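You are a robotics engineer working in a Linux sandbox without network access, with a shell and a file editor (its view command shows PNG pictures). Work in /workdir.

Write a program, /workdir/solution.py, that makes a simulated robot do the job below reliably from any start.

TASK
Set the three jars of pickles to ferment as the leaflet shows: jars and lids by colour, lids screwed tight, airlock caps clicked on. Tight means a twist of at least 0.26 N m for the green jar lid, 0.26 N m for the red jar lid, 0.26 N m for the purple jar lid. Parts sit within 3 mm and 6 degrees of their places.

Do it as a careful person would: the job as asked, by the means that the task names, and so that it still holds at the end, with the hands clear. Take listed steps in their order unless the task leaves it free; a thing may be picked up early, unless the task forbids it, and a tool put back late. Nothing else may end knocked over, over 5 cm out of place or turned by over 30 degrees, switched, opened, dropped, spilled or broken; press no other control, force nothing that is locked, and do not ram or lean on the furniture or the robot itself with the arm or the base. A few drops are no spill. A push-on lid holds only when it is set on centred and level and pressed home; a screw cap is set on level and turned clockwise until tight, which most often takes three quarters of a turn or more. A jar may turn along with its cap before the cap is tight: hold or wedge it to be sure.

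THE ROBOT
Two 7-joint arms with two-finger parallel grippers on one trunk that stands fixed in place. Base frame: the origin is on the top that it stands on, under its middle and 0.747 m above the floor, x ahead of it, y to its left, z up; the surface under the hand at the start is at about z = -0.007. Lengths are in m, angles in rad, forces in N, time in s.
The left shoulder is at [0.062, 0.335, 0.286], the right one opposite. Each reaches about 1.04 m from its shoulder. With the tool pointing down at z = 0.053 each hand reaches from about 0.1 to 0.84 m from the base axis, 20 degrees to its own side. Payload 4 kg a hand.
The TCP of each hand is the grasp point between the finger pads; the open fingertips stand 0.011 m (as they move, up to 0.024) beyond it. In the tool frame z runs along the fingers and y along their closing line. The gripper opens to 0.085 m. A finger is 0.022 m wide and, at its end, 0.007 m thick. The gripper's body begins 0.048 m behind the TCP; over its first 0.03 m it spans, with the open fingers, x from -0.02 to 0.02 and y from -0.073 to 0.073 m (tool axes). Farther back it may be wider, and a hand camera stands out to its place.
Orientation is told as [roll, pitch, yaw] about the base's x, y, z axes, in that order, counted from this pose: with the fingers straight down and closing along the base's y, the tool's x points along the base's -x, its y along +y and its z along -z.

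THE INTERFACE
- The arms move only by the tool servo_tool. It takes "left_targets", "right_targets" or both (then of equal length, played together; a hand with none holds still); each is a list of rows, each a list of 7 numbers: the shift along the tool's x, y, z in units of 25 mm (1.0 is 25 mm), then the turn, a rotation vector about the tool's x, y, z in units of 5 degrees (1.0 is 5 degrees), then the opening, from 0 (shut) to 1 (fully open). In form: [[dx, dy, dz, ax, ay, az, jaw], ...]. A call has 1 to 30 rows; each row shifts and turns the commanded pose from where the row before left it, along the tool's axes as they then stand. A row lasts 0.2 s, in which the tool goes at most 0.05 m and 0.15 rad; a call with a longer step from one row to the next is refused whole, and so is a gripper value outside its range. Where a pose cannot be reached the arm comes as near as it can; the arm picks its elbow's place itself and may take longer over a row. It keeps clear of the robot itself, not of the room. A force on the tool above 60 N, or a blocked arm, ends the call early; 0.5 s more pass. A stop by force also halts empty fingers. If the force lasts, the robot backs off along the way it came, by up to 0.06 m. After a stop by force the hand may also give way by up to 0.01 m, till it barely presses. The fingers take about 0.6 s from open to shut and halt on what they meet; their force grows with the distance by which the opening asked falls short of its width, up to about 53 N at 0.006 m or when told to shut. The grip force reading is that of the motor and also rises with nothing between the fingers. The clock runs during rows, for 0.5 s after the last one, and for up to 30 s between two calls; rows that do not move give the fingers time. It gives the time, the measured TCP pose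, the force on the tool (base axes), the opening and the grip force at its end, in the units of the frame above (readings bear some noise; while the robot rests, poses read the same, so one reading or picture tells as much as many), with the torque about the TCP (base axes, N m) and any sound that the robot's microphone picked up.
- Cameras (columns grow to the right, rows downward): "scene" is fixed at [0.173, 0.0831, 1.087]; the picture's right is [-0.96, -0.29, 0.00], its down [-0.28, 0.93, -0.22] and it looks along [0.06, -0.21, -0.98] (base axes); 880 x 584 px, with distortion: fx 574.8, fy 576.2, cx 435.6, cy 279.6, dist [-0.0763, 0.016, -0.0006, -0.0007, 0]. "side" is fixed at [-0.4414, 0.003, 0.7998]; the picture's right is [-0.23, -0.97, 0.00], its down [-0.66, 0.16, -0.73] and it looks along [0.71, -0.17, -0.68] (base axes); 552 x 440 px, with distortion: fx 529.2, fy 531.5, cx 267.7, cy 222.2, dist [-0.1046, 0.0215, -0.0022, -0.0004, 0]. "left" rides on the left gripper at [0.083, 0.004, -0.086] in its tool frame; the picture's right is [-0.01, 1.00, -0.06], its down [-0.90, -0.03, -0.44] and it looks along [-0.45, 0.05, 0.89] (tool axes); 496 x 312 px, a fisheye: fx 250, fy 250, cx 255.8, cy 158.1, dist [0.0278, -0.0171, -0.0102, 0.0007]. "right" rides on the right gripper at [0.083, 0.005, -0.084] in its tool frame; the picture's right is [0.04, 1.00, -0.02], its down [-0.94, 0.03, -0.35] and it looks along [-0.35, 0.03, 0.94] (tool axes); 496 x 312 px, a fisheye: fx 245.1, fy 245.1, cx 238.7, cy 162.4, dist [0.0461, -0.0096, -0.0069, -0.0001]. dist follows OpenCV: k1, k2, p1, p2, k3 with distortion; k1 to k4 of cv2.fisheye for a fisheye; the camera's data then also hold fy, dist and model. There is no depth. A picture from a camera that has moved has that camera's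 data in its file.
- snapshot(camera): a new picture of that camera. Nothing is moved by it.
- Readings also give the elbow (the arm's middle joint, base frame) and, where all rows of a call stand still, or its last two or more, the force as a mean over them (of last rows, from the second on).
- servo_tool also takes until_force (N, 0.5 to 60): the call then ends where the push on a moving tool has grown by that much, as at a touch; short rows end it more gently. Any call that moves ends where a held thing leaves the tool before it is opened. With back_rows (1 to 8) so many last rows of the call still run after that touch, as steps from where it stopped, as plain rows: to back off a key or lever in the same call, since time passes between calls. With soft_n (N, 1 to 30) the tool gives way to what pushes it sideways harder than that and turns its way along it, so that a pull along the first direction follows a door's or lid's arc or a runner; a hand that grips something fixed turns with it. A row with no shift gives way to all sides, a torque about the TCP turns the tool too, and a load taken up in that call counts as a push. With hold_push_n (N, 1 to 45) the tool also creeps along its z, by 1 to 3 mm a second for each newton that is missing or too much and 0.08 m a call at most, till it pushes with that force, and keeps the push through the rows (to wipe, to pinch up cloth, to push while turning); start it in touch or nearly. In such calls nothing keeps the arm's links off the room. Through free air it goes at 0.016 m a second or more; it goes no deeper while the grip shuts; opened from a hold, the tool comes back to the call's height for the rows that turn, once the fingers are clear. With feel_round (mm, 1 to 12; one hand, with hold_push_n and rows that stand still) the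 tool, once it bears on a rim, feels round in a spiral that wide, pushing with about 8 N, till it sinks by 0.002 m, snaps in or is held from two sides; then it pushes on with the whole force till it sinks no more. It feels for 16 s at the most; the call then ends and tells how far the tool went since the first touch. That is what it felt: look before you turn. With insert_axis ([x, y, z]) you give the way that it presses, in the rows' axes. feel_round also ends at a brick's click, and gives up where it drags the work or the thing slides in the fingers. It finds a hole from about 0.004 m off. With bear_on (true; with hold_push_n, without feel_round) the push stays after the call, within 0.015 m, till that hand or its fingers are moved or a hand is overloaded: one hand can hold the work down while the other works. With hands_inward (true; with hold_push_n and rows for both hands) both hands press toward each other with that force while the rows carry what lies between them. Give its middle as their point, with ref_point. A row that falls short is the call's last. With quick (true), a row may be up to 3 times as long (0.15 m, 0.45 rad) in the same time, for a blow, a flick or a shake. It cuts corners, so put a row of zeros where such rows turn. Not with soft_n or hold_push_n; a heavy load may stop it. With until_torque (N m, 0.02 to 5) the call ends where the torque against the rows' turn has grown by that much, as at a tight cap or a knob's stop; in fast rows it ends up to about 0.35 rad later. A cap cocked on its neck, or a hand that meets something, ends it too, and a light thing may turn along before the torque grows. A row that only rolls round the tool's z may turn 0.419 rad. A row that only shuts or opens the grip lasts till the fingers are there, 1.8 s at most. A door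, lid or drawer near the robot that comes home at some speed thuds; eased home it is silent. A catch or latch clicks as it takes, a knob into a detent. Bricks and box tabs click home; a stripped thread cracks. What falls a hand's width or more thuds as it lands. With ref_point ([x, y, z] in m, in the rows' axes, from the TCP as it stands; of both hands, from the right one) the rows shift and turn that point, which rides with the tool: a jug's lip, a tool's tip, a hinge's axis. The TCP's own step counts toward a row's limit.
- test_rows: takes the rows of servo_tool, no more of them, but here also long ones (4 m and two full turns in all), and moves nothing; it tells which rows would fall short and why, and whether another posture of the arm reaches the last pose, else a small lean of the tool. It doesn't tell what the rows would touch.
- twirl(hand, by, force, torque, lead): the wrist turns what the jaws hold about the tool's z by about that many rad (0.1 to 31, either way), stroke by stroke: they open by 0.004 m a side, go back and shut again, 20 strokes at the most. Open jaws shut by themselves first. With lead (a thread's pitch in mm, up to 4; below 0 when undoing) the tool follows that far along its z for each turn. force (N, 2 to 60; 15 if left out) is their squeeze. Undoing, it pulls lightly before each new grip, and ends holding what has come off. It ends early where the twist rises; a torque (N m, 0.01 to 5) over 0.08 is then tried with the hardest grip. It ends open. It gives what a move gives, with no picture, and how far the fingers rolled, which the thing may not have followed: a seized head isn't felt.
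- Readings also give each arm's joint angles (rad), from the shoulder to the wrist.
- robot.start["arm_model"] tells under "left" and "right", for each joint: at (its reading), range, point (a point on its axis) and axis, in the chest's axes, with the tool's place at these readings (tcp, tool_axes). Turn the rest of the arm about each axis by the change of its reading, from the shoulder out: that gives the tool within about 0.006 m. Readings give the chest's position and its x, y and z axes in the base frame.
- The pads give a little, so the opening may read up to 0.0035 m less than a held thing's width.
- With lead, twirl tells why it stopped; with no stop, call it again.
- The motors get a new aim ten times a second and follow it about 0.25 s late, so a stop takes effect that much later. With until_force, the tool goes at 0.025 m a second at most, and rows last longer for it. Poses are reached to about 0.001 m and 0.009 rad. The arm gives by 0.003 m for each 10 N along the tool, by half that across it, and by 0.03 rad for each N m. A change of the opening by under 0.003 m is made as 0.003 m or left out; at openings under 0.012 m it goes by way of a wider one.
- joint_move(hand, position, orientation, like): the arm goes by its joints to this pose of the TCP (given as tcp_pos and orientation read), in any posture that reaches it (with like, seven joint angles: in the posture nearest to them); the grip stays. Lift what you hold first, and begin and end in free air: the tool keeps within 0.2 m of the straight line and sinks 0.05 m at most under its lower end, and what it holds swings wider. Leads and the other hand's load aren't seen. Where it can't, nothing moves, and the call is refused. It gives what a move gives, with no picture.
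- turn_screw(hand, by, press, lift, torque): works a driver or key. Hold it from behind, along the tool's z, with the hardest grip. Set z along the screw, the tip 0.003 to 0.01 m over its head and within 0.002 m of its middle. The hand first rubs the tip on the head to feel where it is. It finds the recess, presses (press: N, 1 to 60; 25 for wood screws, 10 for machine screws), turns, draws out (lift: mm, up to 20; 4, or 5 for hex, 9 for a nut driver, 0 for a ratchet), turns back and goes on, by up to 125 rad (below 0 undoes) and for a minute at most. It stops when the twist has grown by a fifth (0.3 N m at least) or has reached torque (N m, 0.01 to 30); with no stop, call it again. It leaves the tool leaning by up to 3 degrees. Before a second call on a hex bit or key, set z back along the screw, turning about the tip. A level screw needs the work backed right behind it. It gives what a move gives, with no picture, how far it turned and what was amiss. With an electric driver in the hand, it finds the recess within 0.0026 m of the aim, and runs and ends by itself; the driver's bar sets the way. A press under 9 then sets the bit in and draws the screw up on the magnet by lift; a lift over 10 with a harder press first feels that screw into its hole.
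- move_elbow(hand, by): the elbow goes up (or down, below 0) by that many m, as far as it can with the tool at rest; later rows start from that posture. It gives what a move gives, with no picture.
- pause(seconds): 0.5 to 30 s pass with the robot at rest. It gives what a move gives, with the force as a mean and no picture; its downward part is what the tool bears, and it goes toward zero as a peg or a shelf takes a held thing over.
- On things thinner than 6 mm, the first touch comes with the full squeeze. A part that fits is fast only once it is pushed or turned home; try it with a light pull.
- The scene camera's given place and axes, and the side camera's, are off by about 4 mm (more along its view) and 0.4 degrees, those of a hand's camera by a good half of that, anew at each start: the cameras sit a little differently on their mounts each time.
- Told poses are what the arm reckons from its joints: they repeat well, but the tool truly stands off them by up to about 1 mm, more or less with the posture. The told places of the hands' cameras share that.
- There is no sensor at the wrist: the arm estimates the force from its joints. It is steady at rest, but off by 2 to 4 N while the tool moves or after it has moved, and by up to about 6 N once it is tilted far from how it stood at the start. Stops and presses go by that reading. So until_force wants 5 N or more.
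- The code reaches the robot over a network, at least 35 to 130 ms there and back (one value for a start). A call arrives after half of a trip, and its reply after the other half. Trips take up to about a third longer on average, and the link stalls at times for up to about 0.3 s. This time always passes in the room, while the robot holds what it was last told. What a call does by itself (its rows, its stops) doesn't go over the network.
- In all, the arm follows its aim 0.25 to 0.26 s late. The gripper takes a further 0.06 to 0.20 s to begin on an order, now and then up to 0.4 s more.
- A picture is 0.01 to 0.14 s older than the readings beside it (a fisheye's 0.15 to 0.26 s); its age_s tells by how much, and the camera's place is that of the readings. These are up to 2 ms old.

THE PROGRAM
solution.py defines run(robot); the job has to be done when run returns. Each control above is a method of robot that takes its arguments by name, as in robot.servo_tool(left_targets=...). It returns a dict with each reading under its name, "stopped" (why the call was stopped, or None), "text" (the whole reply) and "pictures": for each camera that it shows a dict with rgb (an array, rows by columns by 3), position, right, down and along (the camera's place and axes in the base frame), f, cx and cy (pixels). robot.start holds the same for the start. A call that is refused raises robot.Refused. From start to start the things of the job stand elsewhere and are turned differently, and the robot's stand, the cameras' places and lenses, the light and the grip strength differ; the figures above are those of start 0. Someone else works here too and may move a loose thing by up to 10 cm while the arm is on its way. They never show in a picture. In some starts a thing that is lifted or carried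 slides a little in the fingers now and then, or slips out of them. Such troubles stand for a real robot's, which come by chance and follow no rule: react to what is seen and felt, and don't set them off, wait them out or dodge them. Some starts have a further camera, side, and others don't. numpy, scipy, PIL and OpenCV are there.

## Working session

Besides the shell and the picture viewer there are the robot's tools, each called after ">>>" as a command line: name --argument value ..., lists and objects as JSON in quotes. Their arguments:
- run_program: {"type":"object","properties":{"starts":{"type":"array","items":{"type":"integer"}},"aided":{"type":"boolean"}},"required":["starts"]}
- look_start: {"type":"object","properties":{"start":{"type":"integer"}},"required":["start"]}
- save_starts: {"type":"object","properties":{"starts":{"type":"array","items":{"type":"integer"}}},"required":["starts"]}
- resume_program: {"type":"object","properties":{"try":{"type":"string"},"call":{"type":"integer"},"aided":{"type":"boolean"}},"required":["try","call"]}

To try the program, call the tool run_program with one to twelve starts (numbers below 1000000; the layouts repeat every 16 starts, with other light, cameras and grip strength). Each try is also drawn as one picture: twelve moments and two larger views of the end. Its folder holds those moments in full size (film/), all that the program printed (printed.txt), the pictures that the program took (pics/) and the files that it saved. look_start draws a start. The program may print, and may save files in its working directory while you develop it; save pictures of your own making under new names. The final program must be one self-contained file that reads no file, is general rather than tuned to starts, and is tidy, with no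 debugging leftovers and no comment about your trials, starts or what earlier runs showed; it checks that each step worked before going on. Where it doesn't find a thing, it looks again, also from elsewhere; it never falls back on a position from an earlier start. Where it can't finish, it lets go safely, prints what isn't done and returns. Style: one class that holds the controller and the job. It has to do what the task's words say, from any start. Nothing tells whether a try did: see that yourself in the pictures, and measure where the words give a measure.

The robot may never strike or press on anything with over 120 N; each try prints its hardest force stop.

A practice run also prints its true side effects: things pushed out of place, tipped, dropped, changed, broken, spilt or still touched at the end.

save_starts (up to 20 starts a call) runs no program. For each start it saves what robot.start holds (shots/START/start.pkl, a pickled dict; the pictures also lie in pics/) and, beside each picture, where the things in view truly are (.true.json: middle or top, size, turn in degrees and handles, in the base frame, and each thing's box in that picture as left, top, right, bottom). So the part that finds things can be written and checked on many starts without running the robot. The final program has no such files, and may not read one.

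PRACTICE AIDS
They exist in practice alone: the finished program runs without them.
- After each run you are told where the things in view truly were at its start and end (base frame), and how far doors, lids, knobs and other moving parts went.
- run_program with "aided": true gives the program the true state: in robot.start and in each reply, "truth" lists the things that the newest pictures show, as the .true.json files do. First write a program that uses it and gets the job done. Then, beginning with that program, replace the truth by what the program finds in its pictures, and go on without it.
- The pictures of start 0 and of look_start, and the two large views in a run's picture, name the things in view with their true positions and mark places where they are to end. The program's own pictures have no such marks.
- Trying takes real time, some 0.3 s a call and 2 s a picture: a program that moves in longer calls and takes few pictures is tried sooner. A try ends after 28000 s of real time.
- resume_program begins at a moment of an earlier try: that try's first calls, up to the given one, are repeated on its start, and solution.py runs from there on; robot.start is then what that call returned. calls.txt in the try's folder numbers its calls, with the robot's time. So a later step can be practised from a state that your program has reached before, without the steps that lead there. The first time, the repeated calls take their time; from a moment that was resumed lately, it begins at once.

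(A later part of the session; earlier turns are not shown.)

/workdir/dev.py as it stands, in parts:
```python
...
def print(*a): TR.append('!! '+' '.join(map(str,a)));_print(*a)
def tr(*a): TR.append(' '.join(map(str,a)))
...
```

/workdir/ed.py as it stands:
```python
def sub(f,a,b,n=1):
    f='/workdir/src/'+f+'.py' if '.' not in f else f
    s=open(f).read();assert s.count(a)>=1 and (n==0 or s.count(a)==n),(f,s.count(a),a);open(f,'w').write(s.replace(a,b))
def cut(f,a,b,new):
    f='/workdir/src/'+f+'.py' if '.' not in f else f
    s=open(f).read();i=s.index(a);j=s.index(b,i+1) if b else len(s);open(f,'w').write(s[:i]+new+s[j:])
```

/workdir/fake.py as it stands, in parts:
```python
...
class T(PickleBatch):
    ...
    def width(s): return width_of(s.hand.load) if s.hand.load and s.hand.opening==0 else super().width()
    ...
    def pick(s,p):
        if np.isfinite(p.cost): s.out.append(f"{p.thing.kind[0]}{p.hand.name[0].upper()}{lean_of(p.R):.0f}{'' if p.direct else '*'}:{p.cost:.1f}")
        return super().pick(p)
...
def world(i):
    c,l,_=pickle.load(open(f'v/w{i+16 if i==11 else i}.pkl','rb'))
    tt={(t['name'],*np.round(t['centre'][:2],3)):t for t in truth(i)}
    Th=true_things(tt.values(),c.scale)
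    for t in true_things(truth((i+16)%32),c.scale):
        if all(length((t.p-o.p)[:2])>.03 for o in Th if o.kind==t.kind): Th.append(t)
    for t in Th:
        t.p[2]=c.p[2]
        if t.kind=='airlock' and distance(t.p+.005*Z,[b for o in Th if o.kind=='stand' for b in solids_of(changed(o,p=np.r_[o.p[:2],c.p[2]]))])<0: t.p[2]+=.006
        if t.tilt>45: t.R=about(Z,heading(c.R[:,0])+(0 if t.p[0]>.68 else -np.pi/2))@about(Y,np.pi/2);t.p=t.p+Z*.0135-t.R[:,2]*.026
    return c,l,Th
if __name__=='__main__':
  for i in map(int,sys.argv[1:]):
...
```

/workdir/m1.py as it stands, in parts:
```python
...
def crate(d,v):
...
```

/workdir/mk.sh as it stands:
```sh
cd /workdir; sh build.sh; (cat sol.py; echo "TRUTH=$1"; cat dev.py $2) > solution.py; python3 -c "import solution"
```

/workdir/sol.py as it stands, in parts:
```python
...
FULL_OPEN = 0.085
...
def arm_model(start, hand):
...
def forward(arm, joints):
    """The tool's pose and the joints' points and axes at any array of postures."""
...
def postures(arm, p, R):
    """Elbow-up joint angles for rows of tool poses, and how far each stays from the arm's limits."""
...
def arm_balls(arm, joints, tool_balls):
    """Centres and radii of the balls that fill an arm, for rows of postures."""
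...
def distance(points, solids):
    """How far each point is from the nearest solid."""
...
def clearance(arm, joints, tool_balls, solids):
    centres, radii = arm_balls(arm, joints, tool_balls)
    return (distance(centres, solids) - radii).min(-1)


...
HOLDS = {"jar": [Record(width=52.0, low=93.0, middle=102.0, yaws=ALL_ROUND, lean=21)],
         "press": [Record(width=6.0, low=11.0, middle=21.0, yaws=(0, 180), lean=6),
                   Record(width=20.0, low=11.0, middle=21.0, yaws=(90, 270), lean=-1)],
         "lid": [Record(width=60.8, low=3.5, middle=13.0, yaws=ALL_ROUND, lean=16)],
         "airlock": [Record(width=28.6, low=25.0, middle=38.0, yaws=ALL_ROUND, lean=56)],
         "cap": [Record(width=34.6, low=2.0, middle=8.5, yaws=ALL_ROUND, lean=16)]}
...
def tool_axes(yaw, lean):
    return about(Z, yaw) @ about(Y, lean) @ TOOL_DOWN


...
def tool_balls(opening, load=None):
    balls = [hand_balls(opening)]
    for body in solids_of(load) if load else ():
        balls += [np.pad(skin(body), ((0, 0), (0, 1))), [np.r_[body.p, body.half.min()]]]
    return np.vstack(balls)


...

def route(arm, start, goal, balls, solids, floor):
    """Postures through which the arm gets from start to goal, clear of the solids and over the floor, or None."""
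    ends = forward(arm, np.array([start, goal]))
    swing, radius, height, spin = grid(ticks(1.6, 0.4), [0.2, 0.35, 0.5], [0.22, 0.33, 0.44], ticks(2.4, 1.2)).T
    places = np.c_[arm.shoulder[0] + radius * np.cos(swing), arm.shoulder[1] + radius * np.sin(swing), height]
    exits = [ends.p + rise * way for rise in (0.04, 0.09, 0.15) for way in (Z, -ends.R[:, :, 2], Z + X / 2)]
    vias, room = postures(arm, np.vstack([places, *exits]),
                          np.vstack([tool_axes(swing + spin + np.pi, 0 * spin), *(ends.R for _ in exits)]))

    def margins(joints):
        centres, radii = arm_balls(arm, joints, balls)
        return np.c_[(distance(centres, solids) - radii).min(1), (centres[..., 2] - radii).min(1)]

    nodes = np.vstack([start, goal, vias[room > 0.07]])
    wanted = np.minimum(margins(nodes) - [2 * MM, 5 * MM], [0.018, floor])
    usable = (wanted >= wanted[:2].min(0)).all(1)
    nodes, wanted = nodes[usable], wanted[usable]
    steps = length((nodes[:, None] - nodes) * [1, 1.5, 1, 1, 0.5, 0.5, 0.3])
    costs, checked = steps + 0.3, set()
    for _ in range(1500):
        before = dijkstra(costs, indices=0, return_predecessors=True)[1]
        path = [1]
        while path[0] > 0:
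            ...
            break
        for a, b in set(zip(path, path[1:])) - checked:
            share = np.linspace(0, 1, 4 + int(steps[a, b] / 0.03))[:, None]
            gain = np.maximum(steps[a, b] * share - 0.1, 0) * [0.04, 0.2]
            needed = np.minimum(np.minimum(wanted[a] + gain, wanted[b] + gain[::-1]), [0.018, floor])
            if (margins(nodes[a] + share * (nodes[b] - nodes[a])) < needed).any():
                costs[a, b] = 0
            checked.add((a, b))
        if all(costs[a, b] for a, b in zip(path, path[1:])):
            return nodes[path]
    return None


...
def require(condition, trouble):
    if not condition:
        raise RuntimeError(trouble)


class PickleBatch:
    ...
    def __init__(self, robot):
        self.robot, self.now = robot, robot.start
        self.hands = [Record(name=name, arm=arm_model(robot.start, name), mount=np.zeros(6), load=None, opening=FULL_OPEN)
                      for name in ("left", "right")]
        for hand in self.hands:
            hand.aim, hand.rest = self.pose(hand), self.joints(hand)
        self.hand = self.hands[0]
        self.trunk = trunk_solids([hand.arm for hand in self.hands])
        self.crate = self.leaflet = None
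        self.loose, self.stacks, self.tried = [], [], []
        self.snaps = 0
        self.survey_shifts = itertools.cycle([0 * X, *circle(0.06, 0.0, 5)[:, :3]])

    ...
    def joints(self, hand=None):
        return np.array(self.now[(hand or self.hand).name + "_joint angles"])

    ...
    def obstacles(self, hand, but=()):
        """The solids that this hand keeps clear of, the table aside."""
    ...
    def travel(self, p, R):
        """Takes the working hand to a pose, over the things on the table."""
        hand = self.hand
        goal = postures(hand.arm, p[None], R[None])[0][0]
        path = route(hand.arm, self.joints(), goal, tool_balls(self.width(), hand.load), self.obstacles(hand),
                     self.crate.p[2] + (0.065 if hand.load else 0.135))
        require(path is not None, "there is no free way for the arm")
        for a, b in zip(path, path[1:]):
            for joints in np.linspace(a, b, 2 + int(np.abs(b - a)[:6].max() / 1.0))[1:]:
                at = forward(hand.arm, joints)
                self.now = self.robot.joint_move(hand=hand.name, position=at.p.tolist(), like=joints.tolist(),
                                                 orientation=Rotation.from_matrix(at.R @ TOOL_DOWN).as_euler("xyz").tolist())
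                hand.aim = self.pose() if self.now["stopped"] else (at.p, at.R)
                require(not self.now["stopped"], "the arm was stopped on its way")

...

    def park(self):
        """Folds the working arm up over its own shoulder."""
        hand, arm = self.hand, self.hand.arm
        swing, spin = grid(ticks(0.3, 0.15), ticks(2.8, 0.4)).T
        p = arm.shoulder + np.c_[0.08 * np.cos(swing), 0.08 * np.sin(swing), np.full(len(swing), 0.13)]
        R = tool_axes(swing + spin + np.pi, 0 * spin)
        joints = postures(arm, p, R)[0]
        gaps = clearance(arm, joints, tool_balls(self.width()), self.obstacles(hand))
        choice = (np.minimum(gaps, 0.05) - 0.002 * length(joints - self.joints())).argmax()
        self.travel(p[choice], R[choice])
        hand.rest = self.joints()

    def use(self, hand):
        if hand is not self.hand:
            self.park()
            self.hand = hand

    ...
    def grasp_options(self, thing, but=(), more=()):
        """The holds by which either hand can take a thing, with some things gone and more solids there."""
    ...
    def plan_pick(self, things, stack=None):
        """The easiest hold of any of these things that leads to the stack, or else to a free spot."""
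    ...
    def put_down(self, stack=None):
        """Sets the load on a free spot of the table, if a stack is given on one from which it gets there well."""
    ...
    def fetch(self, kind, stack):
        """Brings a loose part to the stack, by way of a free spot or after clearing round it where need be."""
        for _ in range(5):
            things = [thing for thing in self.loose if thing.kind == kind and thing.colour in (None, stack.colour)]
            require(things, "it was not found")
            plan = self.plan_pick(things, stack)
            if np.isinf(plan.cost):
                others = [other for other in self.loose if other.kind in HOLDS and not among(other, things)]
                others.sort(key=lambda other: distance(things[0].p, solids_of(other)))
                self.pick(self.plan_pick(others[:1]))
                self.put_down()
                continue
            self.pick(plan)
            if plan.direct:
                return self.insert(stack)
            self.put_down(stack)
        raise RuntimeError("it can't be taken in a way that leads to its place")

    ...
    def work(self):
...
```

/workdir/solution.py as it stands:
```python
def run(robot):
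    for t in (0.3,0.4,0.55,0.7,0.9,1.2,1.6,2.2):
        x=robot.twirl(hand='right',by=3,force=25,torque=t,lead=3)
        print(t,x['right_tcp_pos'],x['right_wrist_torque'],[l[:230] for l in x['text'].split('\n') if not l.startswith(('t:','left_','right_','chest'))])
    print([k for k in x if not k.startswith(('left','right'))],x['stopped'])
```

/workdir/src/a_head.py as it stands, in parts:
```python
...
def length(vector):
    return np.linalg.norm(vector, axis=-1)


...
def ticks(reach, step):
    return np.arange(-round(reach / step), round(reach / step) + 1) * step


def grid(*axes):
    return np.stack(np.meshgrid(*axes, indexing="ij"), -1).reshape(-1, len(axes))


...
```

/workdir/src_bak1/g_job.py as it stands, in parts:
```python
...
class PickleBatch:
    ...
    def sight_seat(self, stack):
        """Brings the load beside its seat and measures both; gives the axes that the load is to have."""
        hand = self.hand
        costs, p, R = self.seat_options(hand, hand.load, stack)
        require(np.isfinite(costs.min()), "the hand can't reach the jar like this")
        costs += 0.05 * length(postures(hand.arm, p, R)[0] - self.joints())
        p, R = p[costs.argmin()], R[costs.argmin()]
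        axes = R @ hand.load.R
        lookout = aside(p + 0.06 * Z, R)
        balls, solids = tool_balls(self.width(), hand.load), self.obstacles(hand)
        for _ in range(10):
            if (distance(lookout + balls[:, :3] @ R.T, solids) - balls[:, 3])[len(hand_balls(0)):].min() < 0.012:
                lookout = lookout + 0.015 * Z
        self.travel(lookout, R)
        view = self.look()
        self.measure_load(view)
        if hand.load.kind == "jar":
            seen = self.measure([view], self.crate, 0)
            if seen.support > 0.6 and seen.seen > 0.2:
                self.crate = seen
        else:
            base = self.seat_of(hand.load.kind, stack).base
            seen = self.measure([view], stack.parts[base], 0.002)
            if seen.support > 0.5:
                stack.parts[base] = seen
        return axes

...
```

```bash
cd /workdir && python3 - <<'E'
from ed import *
sub('a_head','GIVE =','TWIST = 0.6  # N m asked for on a lid, well over the 0.26 that counts as tight\nGIVE =')
sub('f_plan','def route(arm, start, goal, balls, solids, floor):','def route(arm, start, goal, balls, solids, gap, floor):')
sub('f_plan','from start to goal, clear of the solids and over the floor, or None."""','from start to goal, a gap off the solids and over the floor, or []."""')
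sub('f_plan','[0.018, floor]','[gap, floor]',2)
sub('f_plan','''            return nodes[path]
    return None''','''            return list(nodes[path])
    return []''')
cut('g_job','        path = route(','        for a, b in zip(path','''        balls, solids = tool_balls(self.width(), hand.load), self.obstacles(hand)
        path = []
        for gap, floor in ((0.018, 0.065 if hand.load else 0.135), (0.008, 0.065), (-0.001, 0.065)):
            path = path or route(hand.arm, self.joints(), goal, balls, solids, gap, self.crate.p[2] + floor)
        require(path, "there is no free way for the arm")
''')
open('dev.py','a').write('''
_route=route
def route(*a):
    r=_route(*a)
    if not r: tr('!! no route',a[-2:])
    return r
''')
E
sh mk.sh 0; export OMP_NUM_THREADS=1; (python3 fake.py 8 0 2 3 4 5 6 7 > o1 2>&1 &  python3 fake.py 10 9 11 12 13 14 15 > o2 2>&1; wait); cat o1 o2
```

```text
purple jar, airlock: it can't be taken in a way that leads to its place
8 17 25s 291 141 sv15 jR0:0.1 jR0:0.4 jR0:0.3 pR0:0.1 pR0:0.3 pR5:0.7 lR0:0.2 lR0:0.3 lL5:0.9 aR35:5.4 aR0*:7.3 aR50:4.5 cR0*:7.1 cR0*:7.1 cR0*:7.1 cR0*:7.1 cR0*:7.1 sv15 cR0:0.4 cR0:0.1 cR0:0.3
0 16 12s 235 112 sv15 jL0:0.4 jR0:0.5 jR0:0.1 pL0:0.5 pL5:1.8 pR0:3.0 lL10:1.1 lL10:0.8 lR0:0.4 aR0:0.1 aR0:0.2 aR0:0.3 cR0:0.1 cR0:0.2 cR10:0.7
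2 16 10s 235 103 sv15 jR0:0.1 jR0:0.2 jR0:0.1 pR0:0.1 pR0:0.6 pL0:0.7 lL0:0.1 lR0:0.4 lR0:0.3 aR0:0.1 aR0:0.3 aR0:0.3 cR0:0.1 cR0:0.1 cR0:1.1
3 16 12s 235 106 sv15 jR10:0.6 jR0:0.1 jR0:0.1 pR0:0.1 pL0:0.6 pL5:1.4 lL0:0.2 lR0:0.7 lR0:0.1 aR0:0.3 aR0:0.3 aR10:0.6 cR0:0.1 cR0:0.2 cR0:0.6
4 16 10s 246 114 sv15 jR0:0.1 jR0:0.1 jR0:0.1 pL5:0.9 pR5:1.5 pL30*:9.2 pL5:0.7 lR0:0.4 lR0:0.3 lR0:0.1 aR0:0.1 aR0:0.2 aR10:0.7 cR0:0.2 cR0:0.2 cR10:0.6
5 15 10s 235 116 sv15 jR0:0.2 jR0:0.2 jL0:0.5 pL0:0.2 pL0:0.2 pL0:0.6 lL0:0.1 lL0:0.1 lR10:1.3 aR0:0.2 aR25:1.9 aR25:1.9 cL0:0.4 cL10:0.6 cL15:1.1
   !! room [-0.016] [[0.072 0.025 0.    1.618 0.    1.498 3.07 ]]
6 15 10s 257 126 sv15 jR0:0.2 jR15:1.3 jR0:0.4 pR0:0.1 pL0:0.5 pL5*:9.3 pL0:0.1 lL0:0.1 lL0:0.3 lR0:0.4 aR0:0.2 aR0:0.3 aR15:1.2 cR0:0.3 cL0:0.5 cR45*:10.4 cR0:0.1
7 16 9s 235 107 sv15 jR0:0.1 jL10:1.3 jL0:0.1 pL0:0.2 pL0:0.5 pR5:3.0 lR0:0.2 lL0:0.4 lR0:0.4 aR0:0.1 aR0:0.1 aR0:0.2 cR0:0.1 cR0:0.2 cR0:0.2
purple jar, press: there is no free way for the arm
10 16 16s 237 136 sv15 jR0:0.2 jR0:0.1 jL0:0.7 pL0:0.3 pR5:1.5 pL25*:10.3 sv15 lR0:0.1 lL15:1.2 lR0:0.4 aR0:0.2 aR0:0.3 aR0:0.3 cR0:0.1 cR0:0.1 cR0:0.2
9 15 10s 235 113 sv15 jR0:0.3 jR10:0.6 jR0:0.1 pR0:0.2 pL0:0.5 pL0:0.3 lL0:0.1 lR0:0.4 lR0:0.2 aR10:0.7 aL10:0.9 aL15:1.3 cL10:0.6 cL15:1.1 cL15:2.7
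   !! room [-0.03] [[ 0.057 -0.032  0.     1.645 -0.     1.529  3.084]]
11 16 10s 235 110 sv15 jR0:0.5 jR0:0.1 jR0:0.1 pR0:0.1 pL0:0.5 pL5:0.7 lR0:0.5 lR15:1.1 lL0:0.5 aL0:0.5 aR0:0.5 aR0:0.3 cR0:0.1 cR0:0.1 cR0:0.3
12 16 10s 246 113 sv15 jR0:0.2 jR10:0.7 jR0:0.2 pR0:0.1 pR0:0.3 pL15*:8.0 pL0:0.2 lL5:0.6 lL0:0.3 lL10:0.7 aR0:0.4 aR0:0.3 aR0:0.3 cR0:0.1 cR0:0.1 cR0:0.4
13 15 14s 246 111 sv15 jR20:1.7 jR10:0.6 jR0:0.1 pR0:0.2 pL0:0.6 pL30*:8.4 pL0:0.2 lL5:0.6 lL0:0.3 lL10:0.7 aR0:0.4 aR0:0.1 aR0:0.2 cR0:0.1 cR0:0.1 cR10:0.7
   !! room [-0.043] [[0.045 0.13  0.    1.631 0.    1.38  3.097]]
14 15 12s 235 117 sv15 jR0:0.3 jR5:0.5 jR0:0.2 pR0:0.2 pL0:0.5 pL5:0.7 lL0:0.1 lR0:0.4 lR0:0.2 aR0:0.2 aL0:0.5 aL15:1.0 cL0:0.2 cL0:0.3 cL10:0.6
   !! room [-0.055] [[ 0.03   0.218  0.     1.609 -0.004  1.314  3.11 ]]
15 15 10s 235 117 sv15 jR0:0.1 jR0:0.1 jR0:0.6 pR0:0.1 pR0:0.2 pL0:0.5 lR0:0.4 lR5:0.6 lL0:0.6 aL0:0.3 aL10:0.7 aL20:1.4 cL0:0.2 cL0:0.2 cL15:1.1
```

```bash
cd /workdir && cat > f2.py <<'E'
from fake import *;import fake
_r=sol.route
def rt(arm,start,goal,balls,solids,gap,floor):
    r=_r(arm,start,goal,balls,solids,gap,floor)
    if not r:
        for q in (start,goal):
            c,rad=arm_balls(arm,q[None],balls);D=np.array([distance(c[0],[b])-rad for b in solids]);i,j=np.unravel_index(D.argmin(),D.shape)
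            print(gap,q,forward(arm,q).p,'%.4f'%D.min(),solids[i].p,solids[i].half,c[0,j],rad[j])
    return r
sol.route=rt
sys.argv=['','10'];src=open('fake.py').read();exec(src[src.index("if __name__"):])
E
python3 f2.py
```

```text
0.018 [1.457 0.78  0.    1.515 0.567 0.895 1.278] [ 0.249 -0.193  0.096] -0.0083 [ 0.113 -0.239  0.536] [0.065 0.067 0.067] [ 0.113 -0.123  0.443] 0.06
0.018 [ 0.505  0.468  0.     2.133 -0.904  0.476 -1.308] [0.371 0.029 0.111] 0.0539 [0.06  0.33  0.168] [0.06  0.06  0.176] [0.136 0.291 0.455] 0.06
0.008 [1.457 0.78  0.    1.515 0.567 0.895 1.278] [ 0.249 -0.193  0.096] -0.0083 [ 0.113 -0.239  0.536] [0.065 0.067 0.067] [ 0.113 -0.123  0.443] 0.06
0.008 [ 0.505  0.468  0.     2.133 -0.904  0.476 -1.308] [0.371 0.029 0.111] 0.0539 [0.06  0.33  0.168] [0.06  0.06  0.176] [0.136 0.291 0.455] 0.06
-0.001 [1.457 0.78  0.    1.515 0.567 0.895 1.278] [ 0.249 -0.193  0.096] -0.0083 [ 0.113 -0.239  0.536] [0.065 0.067 0.067] [ 0.113 -0.123  0.443] 0.06
-0.001 [ 0.505  0.468  0.     2.133 -0.904  0.476 -1.308] [0.371 0.029 0.111] 0.0539 [0.06  0.33  0.168] [0.06  0.06  0.176] [0.136 0.291 0.455] 0.06
purple jar, press: there is no free way for the arm
10 16 16s 237 136 sv15 jR0:0.2 jR0:0.1 jL0:0.7 pL0:0.3 pR5:1.5 pL25*:10.3 sv15 lR0:0.1 lL15:1.2 lR0:0.4 aR0:0.2 aR0:0.3 aR0:0.3 cR0:0.1 cR0:0.1 cR0:0.2
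```

```bash
cd /workdir && python3 - <<'E'
from ed import *
cut('g_job','    def park(self','    def use(self','''    def park(self):
        """Folds the working arm up over its own shoulder, always alike and with its camera away from the work."""
        hand, arm = self.hand, self.hand.arm
        if hand.home is None:
            swing, spin = grid(ticks(0.3, 0.15), ticks(2.4, 0.4)).T
            p = arm.shoulder + np.c_[0.08 * np.cos(swing), 0.08 * np.sin(swing), np.full(len(swing), 0.13)]
            R = tool_axes(swing + spin + np.pi, 0 * spin)
            gaps = clearance(arm, postures(arm, p, R)[0], tool_balls(FULL_OPEN), self.obstacles(hand))
            choice = (np.minimum(gaps, 0.04) + 0.1 * length(p + 0.1 * R[:, :, 0] - 0.2 * X)).argmax()
            hand.home = p[choice], R[choice]
        self.travel(*hand.home)
        hand.rest = self.joints()

''')
cut('g_job','        self.hands = [Record','        for hand in self.hands:\n            hand.aim','''        self.hands = [Record(name=name, arm=arm_model(robot.start, name), mount=np.zeros(6), opening=FULL_OPEN,
                             home=None, load=None, outline=None) for name in ("left", "right")]
''')
cut('g_job','                others = [other for other in self.loose if other.kind in HOLDS','                self.put_down()\n                continue','''                self.pick(self.plan_pick([other for other in self.loose if other.kind in HOLDS and any(
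                    0 < length(other.p - thing.p) < 0.13 and self.grasp_options(thing, [other]) for thing in things)]))
''')
sub('fake.py',"if all(length((t.p-o.p)[:2])>.03 for o in Th if o.kind==t.kind)","if all(length((t.p-o.p)[:2])>.04 for o in Th if o.kind==t.kind)")
E
sh mk.sh 0; export OMP_NUM_THREADS=1; (python3 fake.py 8 0 > o1 2>&1 &  python3 fake.py 10 4 > o2 2>&1; wait); cat o1 o2
```

```text
purple jar, airlock: no hand can take it
8 17 24s 236 134 sv15 jR0:0.1 jR0:0.4 jR0:0.3 pR0:0.1 pR0:0.3 pR5:0.7 lR0:0.2 lR0:0.3 lL5:0.9 aR35:5.4 aR0*:7.3 aR50:4.5 sv15 cR0:0.4 cR0:0.1 cR0:0.3
0 16 11s 235 112 sv15 jL0:0.4 jR0:0.4 jR0:0.1 pL0:0.5 pL5:1.8 pR0:3.0 lL5:0.8 lL10:0.7 lR0:0.4 aR0:0.1 aR0:0.2 aR0:0.3 cR0:0.1 cR0:0.2 cR10:0.7
10 16 13s 246 129 sv15 jR0:0.2 jR0:0.1 jL0:0.7 pL0:0.3 pR5:1.5 pL15*:9.9 pL0:0.3 lR0:0.4 lL0:0.6 lR0:0.4 aR0:0.2 aR0:0.3 aR0:0.3 cR0:0.1 cR0:0.1 cR0:0.2
4 16 10s 246 118 sv15 jR0:0.1 jR0:0.1 jR0:0.1 pL0:0.6 pR5:1.5 pL30*:9.2 pL5:0.7 lR0:0.4 lR0:0.3 lR0:0.1 aR0:0.1 aR0:0.2 aR10:0.7 cR0:0.2 cR0:0.2 cR10:0.6
```

>>> run_program --starts '[28,29,30,31,33,36,37,38,40,42]' --aided true

```text
start 28: the program ran to its end; ended at 1320 s after 837 calls; force stops 0; side effects: none; picture: runs/011_start28/film.png
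truly, at the start (base frame, m): cucumber pickle jar middle [0.177, -0.085, 0.045], turned -57.0 degrees; pickle press middle [0.203, -0.336, 0.006], turned 23.0 degrees; airlock middle [0.496, -0.358, 0.025], turned 69.0 degrees; pepper pickle jar middle [0.123, 0.168, 0.045], turned -137.0 degrees; pickle press middle [0.351, -0.46, 0.006], turned -170.0 degrees; airlock middle [0.545, -0.392, 0.025], turned -103.0 degrees; cabbage pickle jar middle [0.434, 0.036, 0.045], turned -9.0 degrees; pickle press middle [0.45, -0.426, 0.006], turned -3.0 degrees; airlock middle [0.559, -0.572, 0.019], turned 147.0 degrees; green jar lid middle [0.247, -0.2, 0.006], turned -14.0 degrees; airlock cap middle [0.621, -0.261, -0.002], turned 63.0 degrees; red jar lid middle [0.319, -0.243, 0.006], turned 17.0 degrees; airlock cap middle [0.574, -0.313, -0.002], turned 118.0 degrees; purple jar lid middle [0.327, -0.343, 0.006], turned -44.0 degrees; airlock cap middle [0.768, -0.402, -0.002], turned -149.0 degrees; airlock stand middle [0.545, -0.392, 0.002], turned -35.0 degrees
truly, at the end (base frame, m): cucumber pickle jar middle [0.293, -0.089, 0.053], turned -46.0 degrees; pickle press middle [0.432, -0.225, 0.089], turned 133.0 degrees; airlock middle [0.363, -0.157, 0.133], turned 56.0 degrees; pepper pickle jar middle [0.363, -0.157, 0.053], turned 132.0 degrees; pickle press middle [0.292, -0.089, 0.089], turned 134.0 degrees; airlock middle [0.432, -0.225, 0.133], turned -97.0 degrees; cabbage pickle jar middle [0.432, -0.225, 0.053], turned -46.0 degrees; pickle press middle [0.362, -0.157, 0.089], turned -47.0 degrees; airlock middle [0.293, -0.089, 0.133], turned -94.0 degrees; green jar lid middle [0.293, -0.089, 0.105], turned 113.0 degrees; airlock cap middle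 [0.363, -0.157, 0.157], turned 124.0 degrees; red jar lid middle [0.363, -0.157, 0.105], turned 142.0 degrees; airlock cap middle [0.293, -0.089, 0.157], turned 178.0 degrees; purple jar lid middle [0.432, -0.225, 0.105], turned 143.0 degrees; airlock cap middle [0.432, -0.225, 0.157], turned -60.0 degrees
purple jar, cap: it does not go in
parts [5, 5, 5] calls 837 pics 170 cpu 41

start 29: the program ran to its end; ended at 1654 s after 1022 calls; force stops 0; side effects: none; picture: runs/011_start29/film.png
truly, at the start (base frame, m): cucumber pickle jar middle [0.075, 0.207, 0.049], turned -48.0 degrees; pickle press middle [0.116, -0.141, 0.01], turned 131.0 degrees; airlock middle [0.409, -0.321, 0.023], turned -125.0 degrees; pepper pickle jar middle [0.209, 0.175, 0.049], turned -19.0 degrees; pickle press middle [0.203, -0.374, 0.01], turned -110.0 degrees; airlock middle [0.535, -0.246, 0.023], turned 62.0 degrees; cabbage pickle jar middle [0.132, 0.087, 0.049], turned 122.0 degrees; pickle press middle [0.365, -0.215, 0.01], turned 8.0 degrees; airlock middle [0.469, -0.351, 0.023], turned 1.0 degrees; green jar lid middle [0.25, -0.075, 0.01], turned -40.0 degrees; airlock cap middle [0.492, -0.157, 0.002], turned -35.0 degrees; red jar lid middle [0.289, 0.108, 0.01], turned -101.0 degrees; airlock cap middle [0.56, -0.208, 0.002], turned -38.0 degrees; purple jar lid middle [0.243, -0.257, 0.01], turned 9.0 degrees; airlock cap middle [0.64, -0.368, 0.002], turned -22.0 degrees; pickle batch leaflet middle [0.61, 0.002, 0.12], turned -58.0 degrees
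truly, at the end (base frame, m): cucumber pickle jar middle [0.266, 0.013, 0.056], turned -134.0 degrees; pickle press middle [0.338, -0.051, 0.092], turned 136.0 degrees; airlock middle [0.266, 0.013, 0.136], turned -125.0 degrees; pepper pickle jar middle [0.338, -0.05, 0.056], turned -134.0 degrees; pickle press middle [0.41, -0.114, 0.092], turned -44.0 degrees; airlock middle [0.412, -0.113, 0.136], turned 152.0 degrees; cabbage pickle jar middle [0.411, -0.113, 0.056], turned 46.0 degrees; pickle press middle [0.266, 0.012, 0.092], turned -43.0 degrees; airlock middle [0.338, -0.051, 0.136], turned 61.0 degrees; green jar lid middle [0.266, 0.013, 0.108], turned -4.0 degrees; airlock cap middle [0.412, -0.113, 0.16], turned -35.0 degrees; red jar lid middle [0.338, -0.05, 0.108], turned 131.0 degrees; airlock cap middle [0.338, -0.051, 0.16], turned 37.0 degrees; purple jar lid middle [0.411, -0.113, 0.108], turned -14.0 degrees; airlock cap middle [0.266, 0.013, 0.16], turned -84.0 degrees
green jar, jar: it is not where it was
green jar, jar: it does not go in
green jar, cap: it does not go in
parts [5, 5, 5] calls 1022 pics 215 cpu 72

start 30: the program ran to its end; ended at 1078 s after 657 calls; force stops 0; side effects: none; picture: runs/011_start30/film.png
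truly, at the start (base frame, m): cucumber pickle jar middle [0.128, -0.009, 0.049], turned 9.0 degrees; pickle press middle [0.313, -0.145, 0.008], turned 173.0 degrees; airlock middle [0.683, 0.051, 0.028], turned -93.0 degrees; pepper pickle jar middle [0.22, 0.149, 0.049], turned 152.0 degrees; pickle press middle [0.1, -0.118, 0.008], turned 3.0 degrees; airlock middle [0.764, -0.014, 0.022], turned -50.0 degrees; cabbage pickle jar middle [0.054, 0.101, 0.049], turned -86.0 degrees; pickle press middle [0.199, -0.004, 0.008], turned -178.0 degrees; airlock middle [0.608, 0.043, 0.022], turned 47.0 degrees; green jar lid middle [0.544, -0.071, 0.009], turned 16.0 degrees; airlock cap middle [0.527, 0.155, 0.0], turned 36.0 degrees; red jar lid middle [0.626, -0.159, 0.009], turned -108.0 degrees; airlock cap middle [0.649, 0.198, 0.0], turned 37.0 degrees; purple jar lid middle [0.346, -0.057, 0.009], turned 56.0 degrees; airlock cap middle [0.762, 0.117, 0.0], turned 56.0 degrees; pickle batch leaflet middle [0.535, 0.336, 0.128], turned 0.0 degrees
truly, at the end (base frame, m): cucumber pickle jar middle [0.278, 0.057, 0.057], turned -3.0 degrees; pickle press middle [0.279, 0.057, 0.095], turned 177.0 degrees; airlock middle [0.378, 0.058, 0.14], turned 132.0 degrees; pepper pickle jar middle [0.379, 0.058, 0.057], turned 177.0 degrees; pickle press middle [0.379, 0.057, 0.095], turned -3.0 degrees; airlock middle [0.48, 0.058, 0.14], turned 9.0 degrees; cabbage pickle jar middle [0.479, 0.059, 0.057], turned 177.0 degrees; pickle press middle [0.48, 0.058, 0.095], turned 177.0 degrees; airlock middle [0.278, 0.057, 0.14], turned 77.0 degrees; green jar lid middle [0.278, 0.057, 0.112], turned -88.0 degrees; airlock cap middle [0.278, 0.057, 0.165], turned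 52.0 degrees; red jar lid middle [0.379, 0.058, 0.112], turned -62.0 degrees; airlock cap middle [0.378, 0.058, 0.165], turned -23.0 degrees; purple jar lid middle [0.479, 0.059, 0.112], turned 72.0 degrees; airlock cap middle [0.48, 0.058, 0.165], turned 71.0 degrees
parts [5, 5, 5] calls 657 pics 134 cpu 39

start 31: the program ran to its end; ended at 1144 s after 720 calls; force stops 0; side effects: none; picture: runs/011_start31/film.png
truly, at the start (base frame, m): cucumber pickle jar middle [0.26, 0.17, 0.04], turned 7.0 degrees; pickle press middle [0.231, -0.022, 0.003], turned -127.0 degrees; airlock middle [0.69, 0.04, 0.022], turned -171.0 degrees; pepper pickle jar middle [0.193, 0.071, 0.04], turned -131.0 degrees; pickle press middle [0.487, -0.081, 0.003], turned -26.0 degrees; airlock middle [0.747, 0.044, 0.022], turned -149.0 degrees; cabbage pickle jar middle [0.081, 0.068, 0.04], turned -87.0 degrees; pickle press middle [0.325, -0.029, 0.003], turned 58.0 degrees; airlock middle [0.797, -0.019, 0.016], turned 148.0 degrees; green jar lid middle [0.654, -0.067, 0.004], turned 4.0 degrees; airlock cap middle [0.686, 0.194, -0.004], turned -167.0 degrees; red jar lid middle [0.744, -0.114, 0.004], turned 11.0 degrees; airlock cap middle [0.706, 0.148, -0.004], turned -117.0 degrees; purple jar lid middle [0.64, 0.155, 0.004], turned -83.0 degrees; airlock cap middle [0.828, 0.176, -0.004], turned 4.0 degrees; pickle batch leaflet middle [0.647, 0.339, 0.13], turned 5.0 degrees
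truly, at the end (base frame, m): cucumber pickle jar middle [0.368, 0.081, 0.048], turned 3.0 degrees; pickle press middle [0.462, 0.088, 0.083], turned -176.0 degrees; airlock middle [0.368, 0.082, 0.124], turned -156.0 degrees; pepper pickle jar middle [0.461, 0.089, 0.048], turned -176.0 degrees; pickle press middle [0.369, 0.081, 0.083], turned 2.0 degrees; airlock middle [0.461, 0.088, 0.124], turned -179.0 degrees; cabbage pickle jar middle [0.552, 0.097, 0.048], turned -178.0 degrees; pickle press middle [0.553, 0.097, 0.083], turned 2.0 degrees; airlock middle [0.552, 0.097, 0.124], turned 56.0 degrees; green jar lid middle [0.368, 0.081, 0.098], turned -65.0 degrees; airlock cap middle [0.461, 0.088, 0.148], turned 133.0 degrees; red jar lid middle [0.461, 0.089, 0.098], turned 33.0 degrees; airlock cap middle [0.368, 0.082, 0.148], turned 168.0 degrees; purple jar lid middle [0.552, 0.097, 0.098], turned 148.0 degrees; airlock cap middle [0.552, 0.097, 0.148], turned 2.0 degrees
red jar, jar: it is not where it was
parts [5, 5, 5] calls 720 pics 152 cpu 45

start 33: the program ran to its end; ended at 1712 s after 1025 calls; force stops 0; side effects: pk press2 is still touched; picture: runs/011_start33/film.png
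truly, at the start (base frame, m): 
truly, at the end (base frame, m): 
green jar, jar: it does not go in
green jar, press: it does not sit in its place
green jar, press: it does not go in
green jar, press: it does not go in
freeing the hand: the arm was stopped on its way
green jar, press: the fingers did not close on it
looking round: there is no free way for the arm
green jar, press: it does not go in
red jar, press: it does not sit in its place
red jar, press: it does not go in
freeing the hand: something is in the hand's way
freeing the hand: something is in the hand's way
freeing the hand: something is in the hand's way
Traceback (most recent call last):
  File "solution.py", line 1564, in run
    try: job.work()
         ~~~~~~~~^^
  File "solution.py", line 1486, in work
    self.recover()
    ~~~~~~~~~~~~^^
  File "solution.py", line 1440, in recover
    raise RuntimeError("the robot can't go on")
RuntimeError: the robot can't go on

parts [1, 1, 1] calls 1025 pics 233 cpu 128

start 36: the program ran to its end; ended at 1093 s after 676 calls; force stops 0; side effects: none; picture: runs/011_start36/film.png
truly, at the start (base frame, m): cucumber pickle jar middle [0.232, 0.063, 0.05], turned -22.0 degrees; pickle press middle [0.077, -0.212, 0.009], turned 95.0 degrees; airlock middle [0.558, -0.439, 0.023], turned 12.0 degrees; pepper pickle jar middle [0.343, 0.038, 0.05], turned -19.0 degrees; pickle press middle [0.118, 0.067, 0.009], turned 177.0 degrees; airlock middle [0.593, -0.506, 0.023], turned 53.0 degrees; cabbage pickle jar middle [0.243, -0.118, 0.05], turned 126.0 degrees; pickle press middle [0.157, -0.203, 0.009], turned -58.0 degrees; airlock middle [0.781, -0.453, 0.023], turned 125.0 degrees; green jar lid middle [0.416, -0.4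, 0.009], turned 40.0 degrees; airlock cap middle [0.611, -0.27, 0.0], turned -51.0 degrees; red jar lid middle [0.352, -0.274, 0.009], turned -50.0 degrees; airlock cap middle [0.642, -0.319, 0.0], turned -66.0 degrees; purple jar lid middle [0.437, -0.495, 0.009], turned 79.0 degrees; airlock cap middle [0.799, -0.371, 0.0], turned 175.0 degrees; pickle batch leaflet middle [0.666, -0.053, 0.12], turned -30.0 degrees
truly, at the end (base frame, m): cucumber pickle jar middle [0.355, -0.072, 0.059], turned -48.0 degrees; pickle press middle [0.503, -0.217, 0.097], turned -47.0 degrees; airlock middle [0.429, -0.144, 0.144], turned 43.0 degrees; pepper pickle jar middle [0.429, -0.144, 0.059], turned 42.0 degrees; pickle press middle [0.429, -0.144, 0.097], turned 133.0 degrees; airlock middle [0.355, -0.072, 0.144], turned 82.0 degrees; cabbage pickle jar middle [0.502, -0.216, 0.059], turned 42.0 degrees; pickle press middle [0.355, -0.073, 0.097], turned 133.0 degrees; airlock middle [0.502, -0.216, 0.144], turned -129.0 degrees; green jar lid middle [0.355, -0.072, 0.115], turned 13.0 degrees; airlock cap middle [0.429, -0.144, 0.17], turned -50.0 degrees; red jar lid middle [0.429, -0.144, 0.115], turned -33.0 degrees; airlock cap middle [0.355, -0.072, 0.17], turned -21.0 degrees; purple jar lid middle [0.502, -0.216, 0.115], turned 171.0 degrees; airlock cap middle [0.502, -0.216, 0.17], turned 161.0 degrees
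parts [5, 5, 5] calls 676 pics 139 cpu 31

start 37: the program ran to its end; ended at 1298 s after 796 calls; force stops 0; side effects: none; picture: runs/011_start37/film.png
truly, at the start (base frame, m): cucumber pickle jar middle [0.142, 0.028, 0.044], turned 5.0 degrees; pickle press middle [0.604, -0.081, 0.004], turned 70.0 degrees; airlock middle [0.671, -0.006, 0.018], turned -172.0 degrees; pepper pickle jar middle [0.255, 0.113, 0.044], turned 25.0 degrees; pickle press middle [0.607, 0.009, 0.004], turned -89.0 degrees; airlock middle [0.829, 0.006, 0.018], turned -166.0 degrees; cabbage pickle jar middle [0.109, -0.081, 0.044], turned 119.0 degrees; pickle press middle [0.432, -0.067, 0.004], turned -20.0 degrees; airlock middle [0.867, -0.068, 0.018], turned 115.0 degrees; green jar lid middle [0.47, -0.142, 0.005], turned -3.0 degrees; airlock cap middle [0.691, 0.179, -0.004], turned -57.0 degrees; red jar lid middle [0.373, -0.19, 0.005], turned 10.0 degrees; airlock cap middle [0.759, 0.186, -0.004], turned 20.0 degrees; purple jar lid middle [0.78, -0.055, 0.005], turned -78.0 degrees; airlock cap middle [0.832, 0.157, -0.004], turned -166.0 degrees; pickle batch leaflet middle [0.584, 0.338, 0.131], turned 11.0 degrees
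truly, at the end (base frame, m): cucumber pickle jar middle [0.355, 0.074, 0.052], turned 3.0 degrees; pickle press middle [0.354, 0.074, 0.089], turned -179.0 degrees; airlock middle [0.355, 0.074, 0.134], turned -142.0 degrees; pepper pickle jar middle [0.453, 0.084, 0.052], turned 3.0 degrees; pickle press middle [0.552, 0.094, 0.089], turned -174.0 degrees; airlock middle [0.453, 0.084, 0.134], turned -61.0 degrees; cabbage pickle jar middle [0.551, 0.095, 0.052], turned -176.0 degrees; pickle press middle [0.453, 0.084, 0.089], turned 4.0 degrees; airlock middle [0.551, 0.095, 0.134], turned -155.0 degrees; green jar lid middle [0.355, 0.074, 0.105], turned 129.0 degrees; airlock cap middle [0.355, 0.074, 0.158], turned 2.0 degrees; red jar lid middle [0.453, 0.084, 0.105], turned 157.0 degrees; airlock cap middle [0.453, 0.084, 0.158], turned -40.0 degrees; purple jar lid middle [0.551, 0.095, 0.105], turned 101.0 degrees; airlock cap middle [0.551, 0.095, 0.158], turned -166.0 degrees
red jar, press: the hand was stopped on its way
purple jar, press: it was not found
parts [5, 5, 5] calls 796 pics 169 cpu 54

start 38: the program ran to its end; ended at 1071 s after 701 calls; force stops 0; side effects: none; picture: runs/011_start38/film.png
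truly, at the start (base frame, m): cucumber pickle jar middle [0.159, 0.019, 0.042], turned 55.0 degrees; pickle press middle [0.26, -0.185, 0.004], turned 60.0 degrees; airlock middle [0.637, -0.037, 0.023], turned -120.0 degrees; pepper pickle jar middle [0.102, 0.204, 0.042], turned 170.0 degrees; pickle press middle [0.692, -0.208, 0.004], turned 130.0 degrees; airlock middle [0.694, -0.047, 0.023], turned -60.0 degrees; cabbage pickle jar middle [0.235, 0.203, 0.042], turned -62.0 degrees; pickle press middle [0.545, -0.059, 0.004], turned -175.0 degrees; airlock middle [0.79, -0.005, 0.017], turned -175.0 degrees; green jar lid middle [0.427, -0.109, 0.005], turned -89.0 degrees; airlock cap middle [0.636, 0.083, -0.003], turned 164.0 degrees; red jar lid middle [0.325, 0.2, 0.005], turned -64.0 degrees; airlock cap middle [0.64, 0.028, -0.003], turned -16.0 degrees; purple jar lid middle [0.545, -0.227, 0.005], turned 73.0 degrees; airlock cap middle [0.846, 0.086, -0.003], turned -161.0 degrees; pickle batch leaflet middle [0.668, 0.241, 0.12], turned -5.0 degrees
truly, at the end (base frame, m): cucumber pickle jar middle [0.329, 0.04, 0.05], turned -9.0 degrees; pickle press middle [0.423, 0.03, 0.085], turned 171.0 degrees; airlock middle [0.329, 0.04, 0.127], turned -119.0 degrees; pepper pickle jar middle [0.422, 0.03, 0.05], turned 171.0 degrees; pickle press middle [0.329, 0.04, 0.085], turned 171.0 degrees; airlock middle [0.423, 0.03, 0.127], turned -15.0 degrees; cabbage pickle jar middle [0.516, 0.021, 0.05], turned 171.0 degrees; pickle press middle [0.515, 0.021, 0.085], turned 171.0 degrees; airlock middle [0.516, 0.021, 0.127], turned -84.0 degrees; green jar lid middle [0.329, 0.04, 0.101], turned -179.0 degrees; airlock cap middle [0.423, 0.03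, 0.151], turned 120.0 degrees; red jar lid middle [0.422, 0.03, 0.101], turned -153.0 degrees; airlock cap middle [0.329, 0.04, 0.151], turned 15.0 degrees; purple jar lid middle [0.516, 0.021, 0.101], turned 104.0 degrees; airlock cap middle [0.516, 0.021, 0.151], turned -116.0 degrees
parts [5, 5, 5] calls 701 pics 143 cpu 34

start 40: the program ran to its end; ended at 1234 s after 726 calls; force stops 0; side effects: none; picture: runs/011_start40/film.png
truly, at the start (base frame, m): cucumber pickle jar middle [0.47, 0.118, 0.043], turned -30.0 degrees; pickle press middle [0.559, -0.466, 0.005], turned -137.0 degrees; airlock middle [0.603, -0.265, 0.005], turned -40.0 degrees; pepper pickle jar middle [0.268, -0.188, 0.043], turned 31.0 degrees; pickle press middle [0.142, -0.056, 0.005], turned -134.0 degrees; airlock middle [0.558, -0.423, 0.005], turned -42.0 degrees; cabbage pickle jar middle [0.078, 0.07, 0.043], turned 59.0 degrees; pickle press middle [0.397, -0.437, 0.005], turned -166.0 degrees; airlock middle [0.698, -0.457, 0.005], turned -130.0 degrees; green jar lid middle [0.402, -0.277, 0.005], turned -20.0 degrees; airlock cap middle [0.643, -0.229, -0.003], turned 165.0 degrees; red jar lid middle [0.493, -0.374, 0.005], turned -14.0 degrees; airlock cap middle [0.721, -0.353, -0.003], turned -10.0 degrees; purple jar lid middle [0.275, -0.301, 0.005], turned -146.0 degrees; airlock cap middle [0.739, -0.498, -0.003], turned 135.0 degrees; airlock stand middle [0.611, -0.365, 0.001], turned -40.0 degrees
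truly, at the end (base frame, m): cucumber pickle jar middle [0.349, -0.089, 0.051], turned -45.0 degrees; pickle press middle [0.491, -0.216, 0.086], turned -43.0 degrees; airlock middle [0.491, -0.216, 0.129], turned -75.0 degrees; pepper pickle jar middle [0.42, -0.153, 0.051], turned -43.0 degrees; pickle press middle [0.419, -0.153, 0.086], turned 137.0 degrees; airlock middle [0.349, -0.09, 0.129], turned 78.0 degrees; cabbage pickle jar middle [0.491, -0.216, 0.051], turned -42.0 degrees; pickle press middle [0.348, -0.089, 0.086], turned -45.0 degrees; airlock middle [0.42, -0.154, 0.129], turned -57.0 degrees; green jar lid middle [0.349, -0.089, 0.102], turned -143.0 degrees; airlock cap middle [0.42, -0.154, 0.153], turned -135.0 degrees; red jar lid middle [0.42, -0.153, 0.102], turned 120.0 degrees; airlock cap middle [0.349, -0.09, 0.153], turned 51.0 degrees; purple jar lid middle [0.491, -0.216, 0.102], turned 93.0 degrees; airlock cap middle [0.491, -0.216, 0.153], turned 164.0 degrees
parts [5, 5, 5] calls 726 pics 149 cpu 62

start 42: the program ran to its end; ended at 1177 s after 727 calls; force stops 0; side effects: none; picture: runs/011_start42/film.png
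truly, at the start (base frame, m): cucumber pickle jar middle [0.129, 0.045, 0.046], turned 80.0 degrees; pickle press middle [0.195, -0.142, 0.008], turned -142.0 degrees; airlock middle [0.489, -0.371, 0.027], turned -162.0 degrees; pepper pickle jar middle [0.344, 0.048, 0.046], turned -19.0 degrees; pickle press middle [0.386, -0.314, 0.008], turned -62.0 degrees; airlock middle [0.532, -0.411, 0.027], turned 73.0 degrees; cabbage pickle jar middle [0.051, -0.176, 0.046], turned -87.0 degrees; pickle press middle [0.286, -0.192, 0.008], turned 2.0 degrees; airlock middle [0.605, -0.413, 0.021], turned 131.0 degrees; green jar lid middle [0.38, -0.396, 0.008], turned 59.0 degrees; airlock cap middle [0.552, -0.233, 0.0], turned -124.0 degrees; red jar lid middle [0.222, -0.259, 0.008], turned -47.0 degrees; airlock cap middle [0.579, -0.331, 0.0], turned 13.0 degrees; purple jar lid middle [0.399, -0.508, 0.008], turned -131.0 degrees; airlock cap middle [0.667, -0.396, 0.0], turned 14.0 degrees; pickle batch leaflet middle [0.695, -0.13, 0.137], turned -42.0 degrees
truly, at the end (base frame, m): cucumber pickle jar middle [0.294, -0.11, 0.054], turned 48.0 degrees; airlock middle [0.366, -0.174, 0.133], turned -161.0 degrees; pepper pickle jar middle [0.366, -0.174, 0.054], turned -44.0 degrees; pickle press middle [0.366, -0.174, 0.09], turned -44.0 degrees; airlock middle [0.437, -0.239, 0.133], turned 73.0 degrees; cabbage pickle jar middle [0.437, -0.239, 0.054], turned 47.0 degrees; pickle press middle [0.436, -0.239, 0.09], turned 137.0 degrees; airlock middle [0.295, -0.11, 0.133], turned -140.0 degrees; green jar lid middle [0.294, -0.11, 0.106], turned 98.0 degrees; airlock cap middle [0.437, -0.239, 0.157], turned -124.0 degrees; red jar lid middle [0.366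, -0.174, 0.106], turned -83.0 degrees; airlock cap middle [0.366, -0.174, 0.157], turned 103.0 degrees; purple jar lid middle [0.437, -0.239, 0.106], turned -121.0 degrees; airlock cap middle [0.295, -0.11, 0.157], turned -16.0 degrees
parts [5, 5, 5] calls 727 pics 145 cpu 36
```

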